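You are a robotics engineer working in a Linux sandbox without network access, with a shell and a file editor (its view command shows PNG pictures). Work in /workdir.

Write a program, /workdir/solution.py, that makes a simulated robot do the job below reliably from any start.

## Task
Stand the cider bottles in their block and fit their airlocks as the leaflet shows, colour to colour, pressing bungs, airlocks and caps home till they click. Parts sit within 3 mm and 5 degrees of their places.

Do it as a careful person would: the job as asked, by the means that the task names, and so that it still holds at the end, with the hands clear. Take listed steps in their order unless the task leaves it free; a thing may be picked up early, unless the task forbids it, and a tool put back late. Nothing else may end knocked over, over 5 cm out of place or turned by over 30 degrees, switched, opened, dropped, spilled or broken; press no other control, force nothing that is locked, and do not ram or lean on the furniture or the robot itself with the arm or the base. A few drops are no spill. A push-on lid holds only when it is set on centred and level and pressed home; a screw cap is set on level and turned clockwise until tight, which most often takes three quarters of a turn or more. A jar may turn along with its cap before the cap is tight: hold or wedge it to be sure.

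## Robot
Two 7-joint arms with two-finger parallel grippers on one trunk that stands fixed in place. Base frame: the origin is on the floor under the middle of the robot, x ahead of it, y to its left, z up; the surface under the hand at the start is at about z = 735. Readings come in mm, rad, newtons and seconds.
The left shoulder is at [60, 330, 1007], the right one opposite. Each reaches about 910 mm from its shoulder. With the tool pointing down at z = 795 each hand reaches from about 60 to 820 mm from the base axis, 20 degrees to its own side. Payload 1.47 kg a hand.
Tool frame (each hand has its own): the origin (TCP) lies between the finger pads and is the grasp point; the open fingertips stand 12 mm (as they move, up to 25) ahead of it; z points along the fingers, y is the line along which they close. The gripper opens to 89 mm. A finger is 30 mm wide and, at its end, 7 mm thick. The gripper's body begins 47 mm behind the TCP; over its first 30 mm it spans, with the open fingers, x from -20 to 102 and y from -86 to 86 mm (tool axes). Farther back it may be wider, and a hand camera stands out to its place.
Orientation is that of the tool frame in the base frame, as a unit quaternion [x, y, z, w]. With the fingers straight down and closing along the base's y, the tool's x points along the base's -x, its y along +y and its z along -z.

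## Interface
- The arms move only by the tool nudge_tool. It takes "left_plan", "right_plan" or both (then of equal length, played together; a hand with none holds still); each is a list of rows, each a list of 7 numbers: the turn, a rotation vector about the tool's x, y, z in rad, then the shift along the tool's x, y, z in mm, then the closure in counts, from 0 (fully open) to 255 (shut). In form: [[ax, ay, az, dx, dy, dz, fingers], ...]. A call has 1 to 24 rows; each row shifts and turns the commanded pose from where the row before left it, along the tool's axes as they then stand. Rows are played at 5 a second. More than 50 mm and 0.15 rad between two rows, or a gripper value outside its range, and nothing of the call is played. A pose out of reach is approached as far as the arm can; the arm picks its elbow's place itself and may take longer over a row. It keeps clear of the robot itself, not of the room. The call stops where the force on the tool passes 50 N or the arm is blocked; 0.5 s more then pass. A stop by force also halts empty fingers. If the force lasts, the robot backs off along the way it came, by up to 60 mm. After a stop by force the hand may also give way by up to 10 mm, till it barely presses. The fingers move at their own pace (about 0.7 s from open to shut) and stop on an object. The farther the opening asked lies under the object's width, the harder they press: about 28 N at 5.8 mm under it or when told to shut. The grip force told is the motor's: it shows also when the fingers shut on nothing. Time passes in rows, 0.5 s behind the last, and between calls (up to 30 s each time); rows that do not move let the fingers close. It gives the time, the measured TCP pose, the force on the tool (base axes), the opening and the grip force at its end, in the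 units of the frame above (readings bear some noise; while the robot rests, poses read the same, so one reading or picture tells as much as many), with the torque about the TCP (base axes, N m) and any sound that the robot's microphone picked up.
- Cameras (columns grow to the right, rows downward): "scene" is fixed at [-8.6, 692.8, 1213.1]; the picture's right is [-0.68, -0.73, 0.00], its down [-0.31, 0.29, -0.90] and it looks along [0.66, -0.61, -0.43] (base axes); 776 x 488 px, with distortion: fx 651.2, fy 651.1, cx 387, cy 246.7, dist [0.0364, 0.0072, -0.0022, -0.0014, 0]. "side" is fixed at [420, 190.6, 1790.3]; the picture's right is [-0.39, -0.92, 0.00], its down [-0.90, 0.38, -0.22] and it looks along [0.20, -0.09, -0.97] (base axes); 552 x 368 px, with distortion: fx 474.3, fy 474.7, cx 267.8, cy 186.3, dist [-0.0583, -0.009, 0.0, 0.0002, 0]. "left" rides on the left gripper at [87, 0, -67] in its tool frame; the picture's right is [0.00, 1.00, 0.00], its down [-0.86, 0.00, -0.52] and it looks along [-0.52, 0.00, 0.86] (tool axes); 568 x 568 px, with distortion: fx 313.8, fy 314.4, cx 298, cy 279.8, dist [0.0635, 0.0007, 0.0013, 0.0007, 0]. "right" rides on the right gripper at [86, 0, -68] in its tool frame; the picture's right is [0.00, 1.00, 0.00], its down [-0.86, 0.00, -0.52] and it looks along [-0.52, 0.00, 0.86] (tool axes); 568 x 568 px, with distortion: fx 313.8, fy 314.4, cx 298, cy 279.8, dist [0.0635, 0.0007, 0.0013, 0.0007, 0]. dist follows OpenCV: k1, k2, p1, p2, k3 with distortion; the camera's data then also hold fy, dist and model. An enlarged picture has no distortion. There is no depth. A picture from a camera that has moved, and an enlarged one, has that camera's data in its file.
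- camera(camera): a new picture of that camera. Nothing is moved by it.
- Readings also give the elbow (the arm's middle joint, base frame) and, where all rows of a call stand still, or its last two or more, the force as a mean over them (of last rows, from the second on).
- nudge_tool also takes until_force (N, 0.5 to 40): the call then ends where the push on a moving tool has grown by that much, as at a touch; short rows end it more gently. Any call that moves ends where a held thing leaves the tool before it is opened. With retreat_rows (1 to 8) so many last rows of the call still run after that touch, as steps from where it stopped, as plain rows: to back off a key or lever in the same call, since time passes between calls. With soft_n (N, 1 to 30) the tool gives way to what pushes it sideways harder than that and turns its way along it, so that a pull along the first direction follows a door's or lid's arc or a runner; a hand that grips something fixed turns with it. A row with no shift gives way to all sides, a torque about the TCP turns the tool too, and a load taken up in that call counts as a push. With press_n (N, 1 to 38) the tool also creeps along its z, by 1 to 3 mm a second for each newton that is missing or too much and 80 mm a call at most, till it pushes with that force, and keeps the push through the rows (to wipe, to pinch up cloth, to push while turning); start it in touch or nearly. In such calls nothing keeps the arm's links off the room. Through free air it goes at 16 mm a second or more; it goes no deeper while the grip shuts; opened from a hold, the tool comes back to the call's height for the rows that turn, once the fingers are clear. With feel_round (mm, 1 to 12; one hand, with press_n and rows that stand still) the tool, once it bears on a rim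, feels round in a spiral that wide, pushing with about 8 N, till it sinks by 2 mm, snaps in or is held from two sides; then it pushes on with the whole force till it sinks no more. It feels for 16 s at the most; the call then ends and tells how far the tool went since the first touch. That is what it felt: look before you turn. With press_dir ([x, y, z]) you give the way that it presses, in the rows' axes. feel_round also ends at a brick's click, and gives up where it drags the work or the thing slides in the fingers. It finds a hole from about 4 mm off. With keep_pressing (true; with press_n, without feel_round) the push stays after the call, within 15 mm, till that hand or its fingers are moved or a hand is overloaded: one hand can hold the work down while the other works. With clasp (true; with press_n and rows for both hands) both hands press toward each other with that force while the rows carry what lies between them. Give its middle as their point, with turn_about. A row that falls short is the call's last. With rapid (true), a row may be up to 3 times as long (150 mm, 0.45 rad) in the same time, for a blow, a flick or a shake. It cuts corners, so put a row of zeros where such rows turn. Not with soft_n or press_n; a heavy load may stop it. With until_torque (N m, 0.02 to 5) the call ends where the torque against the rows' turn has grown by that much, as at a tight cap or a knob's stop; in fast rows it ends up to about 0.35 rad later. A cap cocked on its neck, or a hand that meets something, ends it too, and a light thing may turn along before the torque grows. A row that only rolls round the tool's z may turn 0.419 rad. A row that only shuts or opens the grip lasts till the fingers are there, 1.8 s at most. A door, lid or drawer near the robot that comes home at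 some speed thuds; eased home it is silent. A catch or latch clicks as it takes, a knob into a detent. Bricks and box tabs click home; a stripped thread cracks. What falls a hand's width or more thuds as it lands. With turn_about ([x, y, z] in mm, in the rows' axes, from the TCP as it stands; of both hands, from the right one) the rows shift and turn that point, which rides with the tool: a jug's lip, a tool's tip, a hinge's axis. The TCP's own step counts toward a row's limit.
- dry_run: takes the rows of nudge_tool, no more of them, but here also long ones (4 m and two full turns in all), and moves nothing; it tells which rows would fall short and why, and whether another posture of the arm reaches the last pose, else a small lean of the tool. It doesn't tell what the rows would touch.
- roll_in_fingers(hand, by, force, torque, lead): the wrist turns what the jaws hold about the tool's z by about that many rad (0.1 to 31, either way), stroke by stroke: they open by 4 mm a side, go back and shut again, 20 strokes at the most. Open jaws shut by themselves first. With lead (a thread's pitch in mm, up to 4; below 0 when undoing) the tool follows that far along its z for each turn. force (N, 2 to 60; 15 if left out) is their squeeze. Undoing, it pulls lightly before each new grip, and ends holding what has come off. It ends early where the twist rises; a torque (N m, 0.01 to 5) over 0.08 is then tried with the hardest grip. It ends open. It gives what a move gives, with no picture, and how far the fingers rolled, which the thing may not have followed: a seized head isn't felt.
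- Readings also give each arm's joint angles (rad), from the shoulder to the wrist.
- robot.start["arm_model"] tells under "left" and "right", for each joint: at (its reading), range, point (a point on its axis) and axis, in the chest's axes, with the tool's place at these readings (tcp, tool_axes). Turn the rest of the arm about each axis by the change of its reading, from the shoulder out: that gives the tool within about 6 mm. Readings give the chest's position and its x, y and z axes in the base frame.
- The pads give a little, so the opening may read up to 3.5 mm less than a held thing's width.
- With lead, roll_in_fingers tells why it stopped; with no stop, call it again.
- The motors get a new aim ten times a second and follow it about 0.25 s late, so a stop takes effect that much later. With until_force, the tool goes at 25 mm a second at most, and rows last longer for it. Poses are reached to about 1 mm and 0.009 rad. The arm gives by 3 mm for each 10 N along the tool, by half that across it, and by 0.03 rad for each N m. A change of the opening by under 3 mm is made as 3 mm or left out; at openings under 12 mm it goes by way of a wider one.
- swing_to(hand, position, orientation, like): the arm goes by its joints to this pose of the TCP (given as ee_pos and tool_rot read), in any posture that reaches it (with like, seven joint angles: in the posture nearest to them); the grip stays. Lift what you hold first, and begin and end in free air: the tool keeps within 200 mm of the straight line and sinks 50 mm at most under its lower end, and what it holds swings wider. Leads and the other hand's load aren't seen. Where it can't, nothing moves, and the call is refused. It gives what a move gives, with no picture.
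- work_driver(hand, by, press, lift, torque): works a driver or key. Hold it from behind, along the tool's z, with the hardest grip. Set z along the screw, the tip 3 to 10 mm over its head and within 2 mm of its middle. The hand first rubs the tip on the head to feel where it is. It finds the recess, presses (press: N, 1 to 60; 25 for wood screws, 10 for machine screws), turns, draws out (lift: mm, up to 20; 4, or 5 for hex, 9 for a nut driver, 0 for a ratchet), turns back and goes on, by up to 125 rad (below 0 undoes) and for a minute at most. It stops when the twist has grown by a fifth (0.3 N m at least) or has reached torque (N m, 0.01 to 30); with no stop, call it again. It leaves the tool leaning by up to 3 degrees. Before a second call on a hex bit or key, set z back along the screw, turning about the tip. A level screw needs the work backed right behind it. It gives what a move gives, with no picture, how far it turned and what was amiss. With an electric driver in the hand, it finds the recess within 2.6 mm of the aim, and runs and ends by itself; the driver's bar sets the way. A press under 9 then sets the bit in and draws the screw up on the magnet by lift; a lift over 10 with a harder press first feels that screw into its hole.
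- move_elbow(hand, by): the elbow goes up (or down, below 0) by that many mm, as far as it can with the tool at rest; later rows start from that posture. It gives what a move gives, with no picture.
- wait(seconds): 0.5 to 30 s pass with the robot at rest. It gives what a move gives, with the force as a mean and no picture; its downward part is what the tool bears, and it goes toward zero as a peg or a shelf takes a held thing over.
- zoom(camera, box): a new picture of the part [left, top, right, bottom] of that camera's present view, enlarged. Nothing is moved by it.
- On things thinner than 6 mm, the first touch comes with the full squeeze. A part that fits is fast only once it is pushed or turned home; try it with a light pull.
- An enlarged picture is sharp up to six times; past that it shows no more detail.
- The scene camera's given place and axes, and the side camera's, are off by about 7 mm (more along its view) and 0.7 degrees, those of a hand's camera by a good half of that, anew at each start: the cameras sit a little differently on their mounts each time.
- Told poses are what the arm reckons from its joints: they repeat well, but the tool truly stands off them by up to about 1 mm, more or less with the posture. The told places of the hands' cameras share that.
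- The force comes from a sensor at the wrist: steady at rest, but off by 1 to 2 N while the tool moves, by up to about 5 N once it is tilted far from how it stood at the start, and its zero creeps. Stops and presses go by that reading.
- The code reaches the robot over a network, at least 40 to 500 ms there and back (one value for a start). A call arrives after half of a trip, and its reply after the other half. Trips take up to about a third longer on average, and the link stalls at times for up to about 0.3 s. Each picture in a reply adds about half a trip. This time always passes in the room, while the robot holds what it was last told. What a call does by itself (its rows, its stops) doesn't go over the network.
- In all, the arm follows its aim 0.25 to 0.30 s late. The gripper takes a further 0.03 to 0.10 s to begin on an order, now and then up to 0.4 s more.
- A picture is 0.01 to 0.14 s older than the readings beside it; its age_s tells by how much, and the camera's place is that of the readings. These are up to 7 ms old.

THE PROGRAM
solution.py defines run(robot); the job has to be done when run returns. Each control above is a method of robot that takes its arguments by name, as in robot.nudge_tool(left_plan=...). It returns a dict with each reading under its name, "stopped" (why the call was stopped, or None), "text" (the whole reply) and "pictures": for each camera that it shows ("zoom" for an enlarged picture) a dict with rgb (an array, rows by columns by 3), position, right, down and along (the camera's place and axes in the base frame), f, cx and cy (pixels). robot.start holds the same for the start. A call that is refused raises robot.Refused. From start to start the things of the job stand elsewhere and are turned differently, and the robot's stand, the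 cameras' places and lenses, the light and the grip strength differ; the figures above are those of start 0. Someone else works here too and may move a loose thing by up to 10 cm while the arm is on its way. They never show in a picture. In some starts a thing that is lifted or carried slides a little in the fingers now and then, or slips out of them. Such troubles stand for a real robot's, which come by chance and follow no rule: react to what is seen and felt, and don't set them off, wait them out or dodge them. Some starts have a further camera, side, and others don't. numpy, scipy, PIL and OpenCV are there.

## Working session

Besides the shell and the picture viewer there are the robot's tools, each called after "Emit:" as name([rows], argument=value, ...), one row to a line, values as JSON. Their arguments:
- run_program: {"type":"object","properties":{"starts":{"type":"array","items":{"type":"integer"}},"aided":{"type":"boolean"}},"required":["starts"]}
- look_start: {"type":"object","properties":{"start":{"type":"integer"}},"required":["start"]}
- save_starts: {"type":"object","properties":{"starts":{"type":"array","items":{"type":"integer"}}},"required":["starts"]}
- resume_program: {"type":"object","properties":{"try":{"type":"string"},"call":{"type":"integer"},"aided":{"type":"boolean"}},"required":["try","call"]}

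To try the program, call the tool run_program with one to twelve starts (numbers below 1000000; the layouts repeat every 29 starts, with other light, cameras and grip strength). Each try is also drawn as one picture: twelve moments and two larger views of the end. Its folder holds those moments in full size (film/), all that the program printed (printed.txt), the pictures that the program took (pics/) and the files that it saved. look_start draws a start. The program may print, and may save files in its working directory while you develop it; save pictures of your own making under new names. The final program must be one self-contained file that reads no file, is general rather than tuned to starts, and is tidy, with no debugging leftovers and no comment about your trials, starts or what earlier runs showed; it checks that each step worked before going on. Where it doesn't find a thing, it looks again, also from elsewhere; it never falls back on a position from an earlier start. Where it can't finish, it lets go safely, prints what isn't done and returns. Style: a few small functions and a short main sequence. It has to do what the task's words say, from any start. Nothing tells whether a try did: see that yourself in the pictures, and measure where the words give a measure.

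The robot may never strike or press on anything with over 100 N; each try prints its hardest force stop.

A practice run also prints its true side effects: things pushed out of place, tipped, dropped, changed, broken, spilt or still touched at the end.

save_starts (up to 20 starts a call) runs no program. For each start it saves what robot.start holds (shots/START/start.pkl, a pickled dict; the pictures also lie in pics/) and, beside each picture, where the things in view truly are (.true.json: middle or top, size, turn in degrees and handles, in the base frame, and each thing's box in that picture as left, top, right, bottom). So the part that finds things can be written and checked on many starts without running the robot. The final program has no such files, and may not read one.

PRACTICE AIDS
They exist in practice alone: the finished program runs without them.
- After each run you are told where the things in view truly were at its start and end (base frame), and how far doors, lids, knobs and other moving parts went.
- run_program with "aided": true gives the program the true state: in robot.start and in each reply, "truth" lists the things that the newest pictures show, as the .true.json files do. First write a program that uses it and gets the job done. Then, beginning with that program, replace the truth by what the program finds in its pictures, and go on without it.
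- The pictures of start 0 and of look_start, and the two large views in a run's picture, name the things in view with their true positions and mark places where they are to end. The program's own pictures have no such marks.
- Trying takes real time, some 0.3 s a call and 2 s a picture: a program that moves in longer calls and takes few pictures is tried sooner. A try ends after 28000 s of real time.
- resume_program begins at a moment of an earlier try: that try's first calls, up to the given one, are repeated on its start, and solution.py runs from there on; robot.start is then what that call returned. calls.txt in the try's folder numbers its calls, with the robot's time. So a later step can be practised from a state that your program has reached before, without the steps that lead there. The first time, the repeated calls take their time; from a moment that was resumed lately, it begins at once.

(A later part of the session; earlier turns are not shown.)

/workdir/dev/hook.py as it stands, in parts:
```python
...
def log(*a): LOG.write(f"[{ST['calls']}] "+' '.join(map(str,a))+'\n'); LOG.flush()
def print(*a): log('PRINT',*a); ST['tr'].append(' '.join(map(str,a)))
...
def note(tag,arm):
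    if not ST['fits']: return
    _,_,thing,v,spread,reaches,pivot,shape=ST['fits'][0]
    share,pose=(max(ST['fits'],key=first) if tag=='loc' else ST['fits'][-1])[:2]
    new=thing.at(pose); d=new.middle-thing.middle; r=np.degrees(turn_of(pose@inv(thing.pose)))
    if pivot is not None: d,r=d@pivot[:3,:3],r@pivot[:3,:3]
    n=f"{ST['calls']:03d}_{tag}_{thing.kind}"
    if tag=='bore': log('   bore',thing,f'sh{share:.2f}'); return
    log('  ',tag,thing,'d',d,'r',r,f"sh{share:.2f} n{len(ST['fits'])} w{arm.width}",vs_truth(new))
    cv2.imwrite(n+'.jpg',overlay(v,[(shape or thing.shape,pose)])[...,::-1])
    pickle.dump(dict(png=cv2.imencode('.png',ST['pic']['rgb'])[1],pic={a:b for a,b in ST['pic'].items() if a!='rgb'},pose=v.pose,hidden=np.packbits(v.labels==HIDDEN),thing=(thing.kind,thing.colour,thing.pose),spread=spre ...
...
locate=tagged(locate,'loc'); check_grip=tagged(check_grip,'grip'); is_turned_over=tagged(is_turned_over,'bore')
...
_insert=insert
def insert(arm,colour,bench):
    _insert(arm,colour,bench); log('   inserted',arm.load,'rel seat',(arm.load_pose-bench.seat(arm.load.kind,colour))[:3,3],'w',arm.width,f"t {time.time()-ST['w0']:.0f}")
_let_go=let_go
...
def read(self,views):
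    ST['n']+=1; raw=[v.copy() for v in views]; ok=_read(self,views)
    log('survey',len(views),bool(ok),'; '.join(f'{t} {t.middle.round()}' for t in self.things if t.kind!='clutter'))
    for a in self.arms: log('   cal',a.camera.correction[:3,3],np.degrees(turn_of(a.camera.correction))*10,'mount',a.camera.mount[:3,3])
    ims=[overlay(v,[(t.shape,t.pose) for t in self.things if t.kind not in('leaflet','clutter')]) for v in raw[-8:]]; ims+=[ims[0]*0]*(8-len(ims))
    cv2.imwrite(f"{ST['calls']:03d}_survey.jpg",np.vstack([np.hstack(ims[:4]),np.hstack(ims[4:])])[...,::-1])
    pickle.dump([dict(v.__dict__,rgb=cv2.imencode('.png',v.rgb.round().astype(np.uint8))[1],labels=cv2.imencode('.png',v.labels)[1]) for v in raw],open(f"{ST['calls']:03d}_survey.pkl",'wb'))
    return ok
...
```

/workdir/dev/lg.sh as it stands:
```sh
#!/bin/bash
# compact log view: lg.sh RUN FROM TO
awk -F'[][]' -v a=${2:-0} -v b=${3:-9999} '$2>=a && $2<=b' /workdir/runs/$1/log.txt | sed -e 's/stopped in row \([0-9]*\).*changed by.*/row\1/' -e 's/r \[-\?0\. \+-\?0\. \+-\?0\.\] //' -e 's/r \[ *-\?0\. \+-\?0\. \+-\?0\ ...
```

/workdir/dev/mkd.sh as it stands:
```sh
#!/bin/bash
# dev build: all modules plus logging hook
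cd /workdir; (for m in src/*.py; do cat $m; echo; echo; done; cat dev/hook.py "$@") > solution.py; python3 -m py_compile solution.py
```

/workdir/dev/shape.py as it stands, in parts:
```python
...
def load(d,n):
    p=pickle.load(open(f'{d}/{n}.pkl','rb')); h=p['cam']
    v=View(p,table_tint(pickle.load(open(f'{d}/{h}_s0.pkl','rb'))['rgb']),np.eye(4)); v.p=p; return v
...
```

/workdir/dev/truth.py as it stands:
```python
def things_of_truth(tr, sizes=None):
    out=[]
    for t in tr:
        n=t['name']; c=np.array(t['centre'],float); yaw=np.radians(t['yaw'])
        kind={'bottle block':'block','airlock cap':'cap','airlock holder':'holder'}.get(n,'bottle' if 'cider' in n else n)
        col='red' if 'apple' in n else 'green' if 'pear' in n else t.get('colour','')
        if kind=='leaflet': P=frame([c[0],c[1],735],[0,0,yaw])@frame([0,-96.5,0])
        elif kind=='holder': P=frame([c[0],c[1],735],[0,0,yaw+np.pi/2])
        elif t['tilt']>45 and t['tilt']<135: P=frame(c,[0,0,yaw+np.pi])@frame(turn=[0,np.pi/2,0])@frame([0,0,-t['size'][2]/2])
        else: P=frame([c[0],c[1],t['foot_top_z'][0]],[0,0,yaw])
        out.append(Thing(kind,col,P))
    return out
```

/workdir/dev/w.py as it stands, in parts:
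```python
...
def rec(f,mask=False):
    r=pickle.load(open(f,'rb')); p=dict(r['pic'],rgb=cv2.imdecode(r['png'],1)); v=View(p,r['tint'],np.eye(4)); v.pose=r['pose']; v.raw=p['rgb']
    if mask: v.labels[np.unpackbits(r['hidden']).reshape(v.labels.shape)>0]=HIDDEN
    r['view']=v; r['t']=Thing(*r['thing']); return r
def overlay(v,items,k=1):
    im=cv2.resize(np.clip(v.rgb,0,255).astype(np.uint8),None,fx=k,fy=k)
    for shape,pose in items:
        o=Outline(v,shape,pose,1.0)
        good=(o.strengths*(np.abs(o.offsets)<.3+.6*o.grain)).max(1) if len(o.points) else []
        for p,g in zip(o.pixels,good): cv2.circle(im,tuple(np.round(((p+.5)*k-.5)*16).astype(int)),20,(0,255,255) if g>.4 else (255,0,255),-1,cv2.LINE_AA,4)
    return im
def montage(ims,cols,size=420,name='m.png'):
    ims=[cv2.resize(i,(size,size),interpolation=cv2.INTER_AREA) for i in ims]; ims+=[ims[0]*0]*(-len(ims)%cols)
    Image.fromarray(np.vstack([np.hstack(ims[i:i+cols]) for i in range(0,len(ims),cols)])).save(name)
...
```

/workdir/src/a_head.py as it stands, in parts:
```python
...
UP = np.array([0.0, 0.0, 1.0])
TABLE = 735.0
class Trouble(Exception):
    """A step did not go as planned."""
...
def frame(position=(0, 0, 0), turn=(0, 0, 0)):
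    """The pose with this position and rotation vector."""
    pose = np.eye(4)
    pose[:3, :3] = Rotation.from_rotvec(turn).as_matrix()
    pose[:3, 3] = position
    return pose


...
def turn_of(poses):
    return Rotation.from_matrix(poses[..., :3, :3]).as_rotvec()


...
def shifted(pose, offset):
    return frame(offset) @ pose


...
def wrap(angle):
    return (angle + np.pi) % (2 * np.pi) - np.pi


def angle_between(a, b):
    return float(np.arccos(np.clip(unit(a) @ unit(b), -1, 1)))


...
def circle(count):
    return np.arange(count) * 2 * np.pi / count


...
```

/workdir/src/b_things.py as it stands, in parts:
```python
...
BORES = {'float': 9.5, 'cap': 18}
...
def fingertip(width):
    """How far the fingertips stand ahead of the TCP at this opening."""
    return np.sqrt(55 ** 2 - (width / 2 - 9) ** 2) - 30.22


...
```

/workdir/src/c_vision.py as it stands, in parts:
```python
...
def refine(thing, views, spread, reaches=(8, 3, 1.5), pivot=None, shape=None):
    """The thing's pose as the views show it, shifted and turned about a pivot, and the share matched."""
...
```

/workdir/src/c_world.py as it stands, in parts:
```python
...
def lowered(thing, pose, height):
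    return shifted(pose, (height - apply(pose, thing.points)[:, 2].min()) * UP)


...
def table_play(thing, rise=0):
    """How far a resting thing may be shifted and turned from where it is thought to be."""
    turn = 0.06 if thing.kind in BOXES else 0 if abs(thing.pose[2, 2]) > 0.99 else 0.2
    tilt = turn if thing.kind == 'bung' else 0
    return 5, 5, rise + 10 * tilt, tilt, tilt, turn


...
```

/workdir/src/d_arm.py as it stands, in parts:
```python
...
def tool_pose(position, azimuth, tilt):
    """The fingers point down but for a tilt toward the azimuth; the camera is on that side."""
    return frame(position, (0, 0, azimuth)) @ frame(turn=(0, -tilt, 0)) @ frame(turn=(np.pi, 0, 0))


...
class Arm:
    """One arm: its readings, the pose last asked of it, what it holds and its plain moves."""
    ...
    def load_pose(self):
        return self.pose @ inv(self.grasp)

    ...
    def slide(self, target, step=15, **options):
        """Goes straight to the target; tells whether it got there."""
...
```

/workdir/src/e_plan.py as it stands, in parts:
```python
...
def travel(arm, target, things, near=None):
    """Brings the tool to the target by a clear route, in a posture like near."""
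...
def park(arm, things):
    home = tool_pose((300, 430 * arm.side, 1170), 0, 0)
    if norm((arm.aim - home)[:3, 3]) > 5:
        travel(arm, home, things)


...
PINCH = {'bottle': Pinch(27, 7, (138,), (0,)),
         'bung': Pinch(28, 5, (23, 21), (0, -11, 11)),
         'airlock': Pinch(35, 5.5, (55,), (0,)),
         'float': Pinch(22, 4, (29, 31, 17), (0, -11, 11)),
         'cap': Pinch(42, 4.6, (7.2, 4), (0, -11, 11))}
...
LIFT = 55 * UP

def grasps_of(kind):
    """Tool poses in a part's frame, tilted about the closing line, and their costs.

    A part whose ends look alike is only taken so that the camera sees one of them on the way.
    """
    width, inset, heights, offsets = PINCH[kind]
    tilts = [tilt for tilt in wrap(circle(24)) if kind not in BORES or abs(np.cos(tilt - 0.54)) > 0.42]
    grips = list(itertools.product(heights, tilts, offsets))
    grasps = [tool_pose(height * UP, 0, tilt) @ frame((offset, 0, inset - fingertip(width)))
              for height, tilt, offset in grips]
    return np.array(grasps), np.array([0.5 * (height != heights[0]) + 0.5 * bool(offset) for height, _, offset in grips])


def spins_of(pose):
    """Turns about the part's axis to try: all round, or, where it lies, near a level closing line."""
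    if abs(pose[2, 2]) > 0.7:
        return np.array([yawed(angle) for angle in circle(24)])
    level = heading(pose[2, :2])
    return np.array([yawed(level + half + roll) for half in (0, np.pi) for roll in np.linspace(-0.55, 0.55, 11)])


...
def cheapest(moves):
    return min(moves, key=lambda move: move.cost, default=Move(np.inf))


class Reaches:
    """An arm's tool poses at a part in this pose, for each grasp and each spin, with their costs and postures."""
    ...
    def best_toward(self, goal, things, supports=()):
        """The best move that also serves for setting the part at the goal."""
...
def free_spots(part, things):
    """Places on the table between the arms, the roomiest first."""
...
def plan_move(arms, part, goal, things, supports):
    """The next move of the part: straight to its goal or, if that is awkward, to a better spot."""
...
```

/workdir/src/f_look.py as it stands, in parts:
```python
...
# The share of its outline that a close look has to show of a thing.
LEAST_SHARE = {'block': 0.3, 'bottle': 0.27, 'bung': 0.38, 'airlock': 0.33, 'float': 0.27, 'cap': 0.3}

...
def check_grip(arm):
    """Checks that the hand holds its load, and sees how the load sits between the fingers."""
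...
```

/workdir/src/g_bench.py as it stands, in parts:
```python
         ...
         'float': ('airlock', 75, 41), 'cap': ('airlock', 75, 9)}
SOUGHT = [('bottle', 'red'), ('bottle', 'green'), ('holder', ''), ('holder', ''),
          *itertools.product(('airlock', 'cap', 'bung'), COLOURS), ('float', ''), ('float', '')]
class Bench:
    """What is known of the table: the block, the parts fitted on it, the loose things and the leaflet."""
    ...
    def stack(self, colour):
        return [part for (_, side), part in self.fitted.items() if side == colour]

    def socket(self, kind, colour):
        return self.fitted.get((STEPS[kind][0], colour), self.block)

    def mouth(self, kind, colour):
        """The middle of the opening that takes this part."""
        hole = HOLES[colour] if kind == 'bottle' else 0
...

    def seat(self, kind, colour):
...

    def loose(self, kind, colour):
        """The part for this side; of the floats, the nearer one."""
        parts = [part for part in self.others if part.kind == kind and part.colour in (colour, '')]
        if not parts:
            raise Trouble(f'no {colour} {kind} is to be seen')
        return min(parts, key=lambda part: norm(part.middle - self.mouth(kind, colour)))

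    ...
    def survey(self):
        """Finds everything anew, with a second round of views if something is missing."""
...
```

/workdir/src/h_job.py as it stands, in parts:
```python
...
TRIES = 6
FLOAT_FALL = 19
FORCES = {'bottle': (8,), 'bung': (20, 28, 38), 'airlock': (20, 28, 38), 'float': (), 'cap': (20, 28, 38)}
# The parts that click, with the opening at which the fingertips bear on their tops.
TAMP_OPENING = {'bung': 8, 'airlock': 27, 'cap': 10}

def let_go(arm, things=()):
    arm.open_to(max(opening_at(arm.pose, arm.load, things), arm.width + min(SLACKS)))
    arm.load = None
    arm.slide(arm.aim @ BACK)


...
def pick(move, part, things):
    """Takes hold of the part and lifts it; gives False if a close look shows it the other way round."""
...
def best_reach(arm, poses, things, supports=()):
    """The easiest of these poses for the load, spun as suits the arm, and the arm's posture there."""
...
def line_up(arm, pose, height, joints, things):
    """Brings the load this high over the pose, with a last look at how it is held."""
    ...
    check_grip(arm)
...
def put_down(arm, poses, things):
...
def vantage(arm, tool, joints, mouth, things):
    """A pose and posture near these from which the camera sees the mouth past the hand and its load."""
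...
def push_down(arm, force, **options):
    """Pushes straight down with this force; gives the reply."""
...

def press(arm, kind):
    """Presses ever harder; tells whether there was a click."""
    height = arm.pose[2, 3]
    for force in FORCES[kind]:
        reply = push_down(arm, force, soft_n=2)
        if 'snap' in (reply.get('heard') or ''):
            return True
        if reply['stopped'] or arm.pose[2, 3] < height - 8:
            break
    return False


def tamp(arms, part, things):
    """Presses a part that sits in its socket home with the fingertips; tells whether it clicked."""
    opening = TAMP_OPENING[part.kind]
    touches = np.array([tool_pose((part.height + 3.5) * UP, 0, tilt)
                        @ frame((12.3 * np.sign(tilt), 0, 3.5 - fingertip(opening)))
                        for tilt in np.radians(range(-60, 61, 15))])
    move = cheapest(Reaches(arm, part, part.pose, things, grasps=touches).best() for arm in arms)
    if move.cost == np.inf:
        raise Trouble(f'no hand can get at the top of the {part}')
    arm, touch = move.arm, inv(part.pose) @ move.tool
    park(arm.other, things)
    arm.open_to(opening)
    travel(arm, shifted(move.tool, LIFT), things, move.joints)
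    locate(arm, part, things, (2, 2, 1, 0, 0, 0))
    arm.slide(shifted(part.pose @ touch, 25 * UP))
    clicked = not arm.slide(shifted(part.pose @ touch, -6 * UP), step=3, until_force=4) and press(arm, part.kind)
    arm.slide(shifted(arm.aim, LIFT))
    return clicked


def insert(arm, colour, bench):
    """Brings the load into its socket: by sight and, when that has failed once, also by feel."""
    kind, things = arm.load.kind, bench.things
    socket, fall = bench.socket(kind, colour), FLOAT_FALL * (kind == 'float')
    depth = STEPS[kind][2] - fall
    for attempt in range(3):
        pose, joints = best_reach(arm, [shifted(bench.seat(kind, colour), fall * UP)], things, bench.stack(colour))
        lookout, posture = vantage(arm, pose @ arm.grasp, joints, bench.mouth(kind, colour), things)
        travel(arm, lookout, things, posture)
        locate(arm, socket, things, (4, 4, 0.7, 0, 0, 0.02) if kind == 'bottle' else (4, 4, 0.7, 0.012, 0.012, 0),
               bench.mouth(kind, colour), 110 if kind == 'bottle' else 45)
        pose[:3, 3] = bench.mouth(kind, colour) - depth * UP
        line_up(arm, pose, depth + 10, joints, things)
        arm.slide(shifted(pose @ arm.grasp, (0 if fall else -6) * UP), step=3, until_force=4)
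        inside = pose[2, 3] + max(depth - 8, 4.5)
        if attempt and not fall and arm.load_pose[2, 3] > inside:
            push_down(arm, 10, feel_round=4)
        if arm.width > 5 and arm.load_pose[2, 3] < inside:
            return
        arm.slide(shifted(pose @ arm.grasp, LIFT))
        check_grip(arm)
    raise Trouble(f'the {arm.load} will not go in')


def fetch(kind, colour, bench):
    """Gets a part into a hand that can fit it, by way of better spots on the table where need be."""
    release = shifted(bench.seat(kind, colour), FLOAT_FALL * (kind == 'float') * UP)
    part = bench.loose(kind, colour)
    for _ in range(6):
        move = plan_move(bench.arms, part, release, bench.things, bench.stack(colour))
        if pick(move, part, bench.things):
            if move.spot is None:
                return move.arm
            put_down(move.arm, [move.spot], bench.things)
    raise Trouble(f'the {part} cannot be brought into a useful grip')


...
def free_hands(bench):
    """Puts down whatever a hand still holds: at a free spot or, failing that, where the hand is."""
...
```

```bash
cd /workdir; W=140 dev/lg.sh 015_start0 150 | grep -v -E " cal |let_go" | head -120
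```

```text
[150] loc green bottle d [-0.6 0.1 -1.1] r [-0.3 0.3 0. ] sh0.66 n1 w20.9 err[-0.1 0.8 0.1] tilt0/0
[153] grip green bung d [-1.2 -1.3 -2.5] r [-0.1 0.3 -0.1] sh0.58 n1 w24.0 err[ 1.2 1.3 -0.2] tilt0/1
[155] l uf4 F [-0.2 0.5 0.7] w 27.1 z 920.7 row11
[155] inserted green bung rel seat [0.2 0.6 0.5] w 27.1 t 448
[156] l P20 F [-2.4 2.3 19. ] w 27.1 z 920.2 
[157] l P28 F [-1.4 1.2 27.4] w 27.1 z 919.9 
[158] l P38 F [ 1.4 -1.2 29.1] w 27.1 z 911.2 snap 
[161] loc green bung d [ 0.3 -0.6 -0.2] sh0.80 n1 w37.9 err[ 0.5 1.6 -0.1] tilt0/0
[161] == pick red airlock [600.1 302.8 752.5] left cost 2.2 phi -75 
[167] loc red airlock d [-1.1 0.5 -2.4] r [0. 0. 0.1] sh0.59 n1 w45.1 err[-1. 0.3 -2.9] tilt90/90
[170] loc red airlock d [0.8 0.4 1.4] r [-0. 0. 0.1] sh0.62 n1 w45.1 err[-0.2 0.7 -1.5] tilt90/90
[173] grip red airlock d [0.3 0.1 0.4] r [ 0. -0. 0.3] sh0.59 n1 w35.3 err[ 0.1 0.9 -1.1] tilt90/90
[178] loc red bung d [ 0.4 -0.8 0. ] r [-0.1 -0.1 0. ] sh0.87 n1 w35.3 err[-0.3 0.9 -0.8] tilt0/0
[182] grip red airlock d [ 0.6 -0.3 -1.6] r [-0. 0.1 0.1] sh0.65 n1 w35.3 err[0.6 2.6 0.5] tilt0/0
[184] l uf4 F [-0.8 0.8 2.5] w 35.3 z 950.6 row12
[184] inserted red airlock rel seat [0.3 0.4 2.8] w 35.3 t 530
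[185] l P20 F [-2. 1.2 19.5] w 35.3 z 949.3 snap 
[188] loc red airlock d [0. 1.1 1.4] sh0.58 n1 w45.1 err[0.7 2. 0.1] tilt0/0
[188] == pick green airlock [ 580.4 -120.6 752.5] left cost 2.1 phi 60 
[194] loc green airlock d [ 6.6 10.4 0. ] r [ 0. 0. -0.7] sh0.06 n9 w45.1 err[-20.9 -33.2 -0.5] tilt90/90
[194] PRINT Trouble: the green airlock is not where it was expected.
[218] survey 8 True block [672. 91. 758.]; red bottle [685. 147. 822.]; green bottle [673. 36. 823.]; red bung [686. 146. 896.]; green bung 
[218] == pick green airlock [612.1 -70.3 752.5] right cost 2.0 phi -60 
[221] loc green airlock d [ 0.2 -2. 0.5] r [ 0. -0. 0.3] sh0.57 n1 w45.6 err[ 0.4 -1.3 0. ] tilt90/90
[224] loc green airlock d [-0.1 0.1 -0. ] r [-0. -0. 0.2] sh0.59 n1 w45.6 err[ 0.3 -1.2 0. ] tilt90/90
[227] grip green airlock d [-0.3 -0.7 0.2] r [-0. -0.2 -0.1] sh0.68 n1 w35.5 err[ 0.2 -0.9 0.7] tilt90/90
[230] loc green bung d [-1.3 -1.3 -0.2] r [ 0.2 -0.3 -0. ] sh0.88 n1 w35.5 err[0.1 0.4 0.6] tilt0/0
[235] grip green airlock d [-0.2 0.5 0. ] r [-0. 0.3 0.1] sh0.62 n1 w35.5 err[0. 0.4 1.7] tilt0/0
[237] r uf4 F [-0.2 -0.2 1. ] w 35.5 z 957.3 row12
[237] inserted green airlock rel seat [0.2 0.3 1.6] w 35.5 t 664
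[238] r P20 F [-1.9 -1.3 18.4] w 35.5 z 955.8 snap 
[241] loc green airlock d [-0.2 0.8 0.4] sh0.57 n1 w45.6 err[-0.1 1.1 1.5] tilt0/0
[241] == pick float [558.4 4.1 752.5] right cost 2.0 phi -30 
[247] loc float d [-0.1 -1.2 1.3] sh0.66 n1 w32.4 err[ 0.3 -0.1 1.8] tilt0/0
[247] bore float sh0.06
[250] loc float d [0.8 0.1 0.6] sh0.60 n1 w32.4 err[1.2 0. 2.4] tilt0/0
[253] grip float d [ 3.2 -0.8 -1.7] r [ 0.1 -2. 0.3] sh0.56 n1 w22.3 err[ 2.1 -1.6 5.4] tilt2/0
[258] loc red airlock d [-0.1 -0.7 0.2] r [ 1.8 -1.8 0. ] sh0.72 n1 w22.3 err[1.7 1.3 1.1] tilt3/0
[261] grip float d [-5.1 0.6 -0.6] r [ 0. -11.4 -0.1] sh0.65 n1 w22.3 err[-1.5 -1.7 3. ] tilt11/2
[263] r uf4 F [-0.3 -0.4 0.7] w 22.3 z 1017.8 row7
[265] grip float d [-0.9 -0.1 0.4] r [-0. -1.1 0. ] sh0.65 n1 w22.3 err[-2.1 -2.5 2.3] tilt1/13
[268] loc red airlock d [-1. -1.3 -0.1] r [-1.6 1.5 0. ] sh0.57 n1 w22.3 err[0.6 0. 1. ] tilt0/0
[273] grip float d [-0.4 0. -0.4] r [ 0. -1.2 -0. ] sh0.67 n1 w22.3 err[-2.8 -2.4 1.5] tilt1/14
[275] r uf4 F [ 0.2 -0.2 0.9] w 22.3 z 1017.8 row7
[277] grip float d [-0.2 -0.1 1. ] r [0. 1. 0.] sh0.67 n1 w22.3 err[-2.1 -2.1 1.2] tilt1/15
[280] loc red airlock d [-0.3 -0.9 -0.9] r [-0.2 0.2 -0. ] sh0.56 n1 w22.3 err[ 0.4 -0.9 0.1] tilt0/0
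[285] grip float d [ 0.2 -0.2 -0. ] r [0. 0.8 0. ] sh0.66 n1 w22.3 err[-2.7 -2. 1.1] tilt1/15
[287] r uf4 F [-0.7 -0.4 0.8] w 22.3 z 1017.7 row7
[289] grip float d [ 0.1 0.4 -0.7] r [ 0. -1.3 -0.1] sh0.70 n1 w22.3 err[-2.6 -2.3 1.7] tilt2/14
[289] PRINT Trouble: the float will not go in.
[295] grip float d [-0.9 -0.7 0.2] r [0. 0.9 0.2] sh0.65 n1 w22.1 err[-1.4 3.6 0.3] tilt1/15
[297] r uf4 F [-0.1 -0.1 0.4] w 22.1 z 790.3 row6
[323] survey 8 True block [672. 91. 758.]; red bottle [685. 147. 822.]; green bottle [673. 36. 823.]; red bung [686. 146. 896.]; green bung 
[323] == pick float [390.2 131. 752.5] left cost 1.1 phi 15 
[328] loc float d [-0.2 -1.4 -0.6] sh0.49 n1 w31.9 err[ 0. -0.4 -0. ] tilt0/0
[328] bore float sh0.12
[331] loc float d [-0.5 1. -1.2] sh0.61 n1 w31.9 err[-0.4 0.6 -1.2] tilt0/0
[334] grip float d [-0.9 0.4 -0.2] r [-0.1 0.2 0.1] sh0.52 n1 w22.3 err[-0.8 0.9 -2.2] tilt0/0
[339] loc red airlock d [-1.4 1.5 -1.4] sh0.62 n1 w22.3 err[-1. 0.6 -1.3] tilt0/0
[342] grip float d [ 2.4 -0.4 -1.1] r [-0.1 -0.5 -0.1] sh0.52 n1 w22.3 err[-1.9 1. -2.1] tilt1/0
[344] inserted float rel seat [ 0.1 0.2 19.1] w 22.3 t 917
[347] loc float d [0.2 0.7 0.1] sh0.57 n1 w32.4 err[-1.9 1.3 -1.2] tilt0/0
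[347] == pick float [484.3 390.2 752.5] left cost 1.1 phi 15 
[354] loc float d [-0.5 1.1 -0.4] sh0.47 n1 w32.4 err[-0.2 1.3 0.2] tilt0/0
[354] bore float sh0.11
[357] loc float d [-0.6 0.2 -1.2] sh0.48 n1 w32.4 err[-0.8 1.5 -1.1] tilt0/0
[360] grip float d [ 0.1 -0.5 0.3] r [-0. -1. 0.] sh0.41 n1 w22.3 err[-0.2 1.1 -1.7] tilt1/0
[365] loc green airlock d [-1.3 1.5 -2.2] r [-0.3 -0.3 -0. ] sh0.55 n1 w22.3 err[-1.4 2.6 -0.7] tilt0/0
[368] grip float d [ 0.7 -0.1 -0.2] r [ 0. 2.1 -0. ] sh0.47 n1 w22.3 err[-0.1 1.8 -1.4] tilt2/1
[370] inserted float rel seat [-0.2 0.5 18.5] w 22.3 t 975
[373] loc float d [0. 1.1 0.3] sh0.55 n1 w32.4 err[-1.5 1.9 -0.4] tilt0/0
[373] == pick red cap [420.6 37.8 741.5] left cost 1.0 phi -0 
[378] loc red cap d [-1.4 1.8 -0.1] sh0.67 n1 w52.3 err[-0.9 2.6 0.4] tilt0/0
[378] bore red cap sh0.01
[381] loc red cap d [ 0.5 -0.4 -0.9] sh0.67 n1 w52.3 err[-0.4 2.3 -0.5] tilt0/0
[384] grip red cap d [ 0.7 -1.1 -0.6] r [0.1 1.1 0. ] sh0.71 n1 w42.7 err[-0.7 2.4 0. ] tilt1/0
[391] loc red airlock d [-0.1 0.1 -0.8] r [ 0.2 -0. -0. ] sh0.55 n1 w42.7 err[-1.1 0.8 -2.1] tilt0/0
[394] grip red cap d [-1.1 1.1 3.1] r [-0.1 -7.9 0. ] sh0.52 n1 w42.7 err[-0.8 0.8 -3.8] tilt8/1
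[396] l uf4 F [0.4 0. 0.1] w 42.7 z 985.3 row9
[396] inserted red cap rel seat [ 0.6 -0.6 0.6] w 42.7 t 1036
[397] l P20 F [-2.2 0.7 19. ] w 42.7 z 982.1 snap 
[400] loc red cap d [-0.2 -0.8 0.8] sh0.68 n1 w52.8 err[-1.5 -0.2 -1.3] tilt0/0
[400] == pick green cap [449.5 -60.8 741.5] left cost 1.1 phi -15 
[408] loc green cap d [-1.2 1.4 -0.5] sh0.64 n1 w52.8 err[-0.7 2.6 0.1] tilt0/0
[408] bore green cap sh0.01
[411] loc green cap d [ 0.4 0.2 -0. ] sh0.74 n1 w52.8 err[-0.3 2.8 0.1] tilt0/0
[414] grip green cap d [ 0.4 -0.7 0. ] r [0. 0.2 0.2] sh0.75 n1 w42.7 err[-0.4 2.9 -0.8] tilt0/0
[420] loc green airlock d [ 0.9 -2.3 0.6] r [-0. 0.5 0. ] sh0.72 n1 w42.7 err[-0.4 0.4 -0. ] tilt0/0
[423] grip green cap d [-0.8 1.2 0.9] r [-0.1 -6.2 -0.4] sh0.68 n1 w42.7 err[ 0.9 0.4 -1.7] tilt6/0
[425] l uf4 F [-0.2 0.4 1. ] w 42.7 z 987.7 row9
[425] inserted green cap rel seat [ 0.5 -0. 1.3] w 42.7 t 1113
[426] l P20 F [-2.4 1.7 19.6] w 42.7 z 985.0 snap 
[429] loc green cap d [ 0.5 0.7 -0.2] sh0.76 n1 w52.1 err[ 0.2 1.3 -0.3] tilt0/0
[430] cpu 102 wall 1130
```

```bash
cd /workdir; cat > dev/y6.py <<'E'
exec(open('/workdir/dev/w.py').read())
ims=[]
for f in sys.argv[1:]:
    r=rec(glob.glob(f'/workdir/runs/{f}_*.pkl')[0],True); v=r['view']; t=r['t']
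    pose,sh=refine(t,[v],r['spread'],r['reaches'],r['pivot']); ims.append(overlay(v,[(t.shape,pose)])); print(f,round(sh,2),np.degrees(turn_of(pose@inv(t.pose))))
montage(ims,min(len(ims),4),340)
E
python3 dev/y6.py 015_start0/{253,261,265,277,258,268,347,373}
```

```text
015_start0/253 0.89 [ 0.35 -0.03 -0.25]
015_start0/261 0.89 [ 0.98 -1.23  0.13]
015_start0/265 0.88 [-0.12  0.14 -0.  ]
015_start0/277 0.87 [ 0.98 -0.93 -0.01]
015_start0/258 0.72 [ 1.8  -1.76  0.  ]
015_start0/268 0.57 [-1.57  1.47  0.  ]
015_start0/347 0.62 [0. 0. 0.]
015_start0/373 0.61 [0. 0. 0.]
```

View /workdir/m.png

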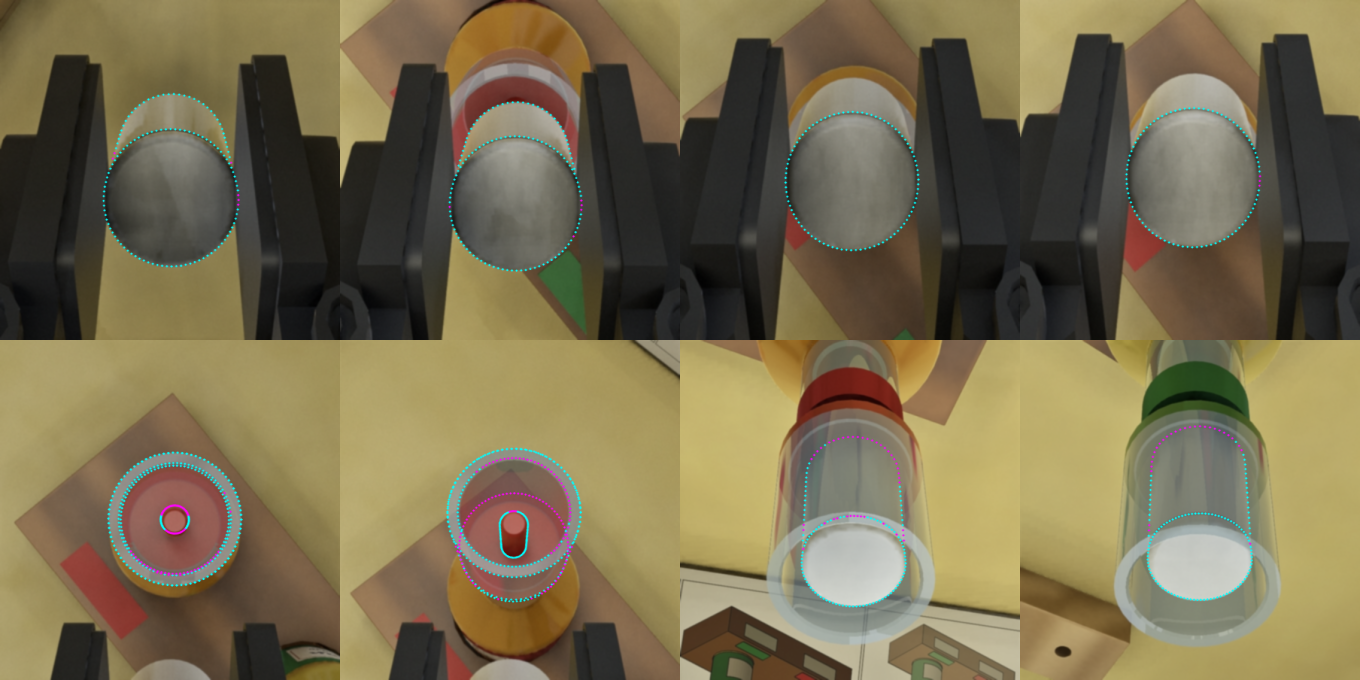

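```bash
cd /workdir; python3 - <<'E'
s=open('src/e_plan.py').read()
a=s.index('def grasps_of'); b=s.index('def spins_of')
s=s[:a]+'''def grasps_of(kind):
    """Tool poses in a part's frame, tilted about the closing line, and their costs.

    A part whose ends look alike is only taken so that the camera sees one of them on the way.
    Seen end-on, a part's tilt in the hand is hard to tell.
    """
    width, inset, heights, offsets = PINCH[kind]
    tilts = [tilt for tilt in wrap(circle(24)) if kind not in BORES or abs(np.cos(tilt - 0.54)) > 0.42]
    grasps, costs = [], []
    for height, tilt, offset in itertools.product(heights, tilts, offsets):
        grasps.append(tool_pose(height * UP, 0, tilt) @ frame((offset, 0, inset - fingertip(width))))
        costs.append(0.5 * sum([height != heights[0], offset != 0, abs(np.cos(tilt - 0.8)) > 0.94]))
    return np.array(grasps), np.array(costs)


'''+s[b:]
open('src/e_plan.py','w').write(s)

s=open('src/h_job.py').read()
a=s.index('def press(arm'); b=s.index('def tamp')
s=s[:a]+'''def press(arm, forces):
    """Presses ever harder; tells whether there was a click."""
    height = arm.pose[2, 3]
    for force in forces:
        reply = push_down(arm, force, soft_n=2)
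        if 'snap' in (reply.get('heard') or ''):
            return True
        if reply['stopped'] or arm.pose[2, 3] < height - 8:
            break
    return False


'''+s[b:]
s=s.replace("and press(arm, part.kind)","and press(arm, FORCES)")
a=s.index('def insert'); b=s.index('def fetch')
s=s[:a]+'''def aim_at_socket(arm, colour, bench):
    """Looks at the load's socket and lines the load up over it; gives the pose at which to let go."""
    kind, things = arm.load.kind, bench.things
    pose, joints = best_reach(arm, [bench.release(kind, colour)], things, bench.stack(colour))
    lookout, posture = vantage(arm, pose @ arm.grasp, joints, bench.mouth(kind, colour), things)
    travel(arm, lookout, things, posture)
    spread, radius = ((4, 4, 0.7, 0, 0, 0.02), 110) if kind == 'bottle' else ((4, 4, 0.7, 0.012, 0.012, 0), 45)
    locate(arm, bench.socket(kind, colour), things, spread, bench.mouth(kind, colour), radius)
    pose[:3, 3] = bench.release(kind, colour)[:3, 3]
    line_up(arm, pose, bench.mouth(kind, colour)[2] - pose[2, 3] + 10, joints, things)
    return pose


def insert(arm, colour, bench):
    """Brings the load into its socket, by sight and then also by feel; tells whether it clicked."""
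    kind = arm.load.kind
    for attempt in range(3):
        pose = aim_at_socket(arm, colour, bench)
        arm.slide(shifted(pose @ arm.grasp, (0 if kind == 'float' else -6) * UP), step=3, until_force=4)
        if attempt and kind != 'float' and arm.load_pose[2, 3] > pose[2, 3] + 4.5:
            push_down(arm, 10, feel_round=4)
        if arm.width > 5 and arm.load_pose[2, 3] < pose[2, 3] + 4.5:
            if kind not in TAMP_OPENING:
                return False
            if press(arm, FORCES[:1]):
                return True
            check_grip(arm)
            if sits_at(arm.load_pose, pose):
                return press(arm, FORCES[1:])
        arm.slide(shifted(pose @ arm.grasp, LIFT))
        check_grip(arm)
    raise Trouble(f'the {arm.load} will not go in')


'''+s[b:]
s=s.replace("""    release = shifted(bench.seat(kind, colour), FLOAT_FALL * (kind == 'float') * UP)
    part = bench.loose(kind, colour)
""","""    part = bench.loose(kind, colour)
""").replace("plan_move(bench.arms, part, release, bench.things","plan_move(bench.arms, part, bench.release(kind, colour), bench.things")
s=s.replace("""        insert(arm, colour, bench)
        if not press(arm, kind) and kind in TAMP_OPENING:
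""","""        if not insert(arm, colour, bench) and kind in TAMP_OPENING:
""")
s=s.replace("""FLOAT_FALL = 19
FORCES = {'bottle': (8,), 'bung': (20, 28, 38), 'airlock': (20, 28, 38), 'float': (), 'cap': (20, 28, 38)}
""","""FORCES = (20, 28, 38)
""")
s=s.replace("def let_go(arm","""def sits_at(pose, seat):
    return norm((pose - seat)[:3, 3]) < 4.5 and angle_between(pose[:3, 2], UP) < 0.07


def let_go(arm""")
open('src/h_job.py','w').write(s)
s=open('src/g_bench.py').read()
s=s.replace('''    def loose(self''','''    def release(self, kind, colour):
        """Where the hand lets go of the part: a float falls the last of the way."""
        return shifted(self.seat(kind, colour), FLOAT_FALL * (kind == 'float') * UP)

    def loose(self''')
s=s.replace("SOUGHT = [","FLOAT_FALL = 19\nSOUGHT = [")
open('src/g_bench.py','w').write(s)
s=open('src/f_look.py').read()
s=s.replace("'float': 0.27, 'cap': 0.3}","'float': 0.4, 'cap': 0.4}")
open('src/f_look.py','w').write(s)
s=open('dev/hook.py').read()
s=s.replace("    _insert(arm,colour,bench); log(","    ok=_insert(arm,colour,bench); log(").replace("""f"t {time.time()-ST['w0']:.0f}")""","""f"t {time.time()-ST['w0']:.0f}"); return ok""")
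s=s.replace("    if tag=='bore': log('   bore',thing,f'sh{share:.2f}'); return\n","    if tag=='bore': log('   bore',thing,f'sh{share:.2f}'); return\n")
open('dev/hook.py','w').write(s)
E
cat > dev/x4.py <<'E'
# practice: mess the parts up (lying / upside down), then stop
_ito=is_turned_over
def is_turned_over(part,view): _ito(part,view); return False
def turn(bench,part,tilts):
    for tilt in tilts:
        moves=[]
        picks=[Reaches(arm,part,part.pose,bench.things) for arm in bench.arms]
        for spot in free_spots(part,bench.things):
            for ang in circle(4 if tilt%180 else 1):
                pose=lowered(part,frame(spot,(0,0,ang))@frame(turn=(0,np.radians(tilt),0))@frame(-part.height/2*UP),TABLE)
                m=cheapest(r.best_toward(pose,bench.things) for r in picks); m.spot=pose; moves.append(m)
            if cheapest(moves).cost<8: break
        m=cheapest(moves)
        if m.cost==np.inf: log('no way',part,tilt); return
        pick(m,part,bench.things); put_down(m.arm,[m.spot],bench.things)
        with suppress(Trouble): locate(m.arm,part,bench.things,table_play(part,1))
def _run(robot):
    readings=dict(robot.start); left,right=Arm(robot,'left',readings),Arm(robot,'right',readings); left.other,right.other=right,left
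    bench=Bench([left,right]); bench.survey()
    P=lambda k,i:[t for t in bench.others if t.kind==k][i]
    for part,tilts in ((P('cap',0),(90,180)),(P('float',0),(90,180)),(P('cap',1),(90,)),(P('float',1),(90,)),(P('bung',0),(90,180))):
        try: turn(bench,part,tilts)
        except Trouble as e: print(e); free_hands(bench)
    for a in bench.arms: park(a,bench.things)
    log('MESSED'); bench.survey()
E
grep -l arm_model dev/*.py; dev/mkd.sh dev/x4.py
```

```text
dev/base.py
dev/e2.py
dev/e3.py
dev/x3.py
```

Emit:
run_program(starts=[5,14], aided=true)

```text
start 5: the program ran to its end; ended at 315 s after 181 calls; force stops 0; side effects: none; picture: runs/016_start5/film.png
truly, at the start (base frame, mm): bottle block middle [527.0, 53.0, 758.0], turned 169.0 degrees; apple cider bottle middle [709.0, 177.0, 810.0], turned -143.0 degrees; float middle [410.0, -83.0, 752.0], turned -163.0 degrees; pear cider bottle middle [753.0, -190.0, 810.0], turned 95.0 degrees; float middle [531.0, -355.0, 752.0], turned -55.0 degrees; bung middle [448.0, 215.0, 750.0], turned 36.0 degrees; airlock middle [763.0, 18.0, 753.0], turned -115.0 degrees; airlock cap middle [545.0, -79.0, 741.0], turned 68.0 degrees; bung middle [713.0, -86.0, 750.0], turned 128.0 degrees; airlock middle [764.0, -410.0, 753.0], turned -106.0 degrees; airlock cap middle [651.0, -215.0, 741.0], turned -173.0 degrees; airlock holder middle [644.0, 290.0, 748.0], turned -90.0 degrees; airlock holder middle [644.0, -310.0, 748.0], turned -90.0 degrees
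truly, at the end (base frame, mm): bottle block middle [527.0, 53.0, 758.0], turned 169.0 degrees; apple cider bottle middle [709.0, 177.0, 810.0], turned -143.0 degrees; float middle [379.0, -79.0, 746.0], turned 89.0 degrees; pear cider bottle middle [753.0, -190.0, 810.0], turned 95.0 degrees; float middle [402.0, -182.0, 746.0], turned 90.0 degrees; bung middle [462.0, 239.0, 749.0], turned 0.0 degrees; airlock middle [763.0, 18.0, 753.0], turned -115.0 degrees; airlock cap middle [497.0, -123.0, 741.0], turned 96.0 degrees; bung middle [713.0, -86.0, 750.0], turned 128.0 degrees; airlock middle [764.0, -410.0, 753.0], turned -106.0 degrees; airlock cap middle [651.0, -215.0, 741.0], turned -173.0 degrees
calls 181 the hand met something on its way to the green cap

start 14: the program ran to its end; ended at 289 s after 172 calls; force stops 0; side effects: none; picture: runs/016_start14/film.png
truly, at the start (base frame, mm): bottle block middle [634.0, 40.0, 758.0], turned -90.0 degrees; apple cider bottle middle [622.0, 213.0, 810.0], turned 141.0 degrees; float middle [419.0, 151.0, 752.0], turned -167.0 degrees; pear cider bottle middle [750.0, -3.0, 810.0], turned 79.0 degrees; float middle [720.0, 83.0, 752.0], turned 51.0 degrees; bung middle [474.0, 41.0, 750.0], turned 76.0 degrees; airlock middle [524.0, 166.0, 753.0], turned 56.0 degrees; airlock cap middle [355.0, 222.0, 741.0], turned -87.0 degrees; bung middle [696.0, -158.0, 750.0], turned -66.0 degrees; airlock middle [731.0, -313.0, 753.0], turned -170.0 degrees; airlock cap middle [525.0, -41.0, 741.0], turned -54.0 degrees; airlock holder middle [644.0, 340.0, 748.0], turned -90.0 degrees
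truly, at the end (base frame, mm): bottle block middle [634.0, 40.0, 758.0], turned -90.0 degrees; apple cider bottle middle [622.0, 213.0, 810.0], turned 141.0 degrees; float middle [378.0, -220.0, 752.0], turned 84.0 degrees; pear cider bottle middle [750.0, -3.0, 810.0], turned 79.0 degrees; float middle [720.0, 83.0, 752.0], turned 51.0 degrees; bung middle [484.0, -120.0, 749.0], turned 0.0 degrees; airlock middle [524.0, 166.0, 753.0], turned 56.0 degrees; airlock cap middle [424.0, -11.0, 741.0], turned 45.0 degrees; bung middle [696.0, -158.0, 750.0], turned -66.0 degrees; airlock middle [731.0, -313.0, 753.0], turned -170.0 degrees; airlock cap middle [378.0, 80.0, 757.0], turned 0.0 degrees
calls 172 the red cap is not where it was expected
```

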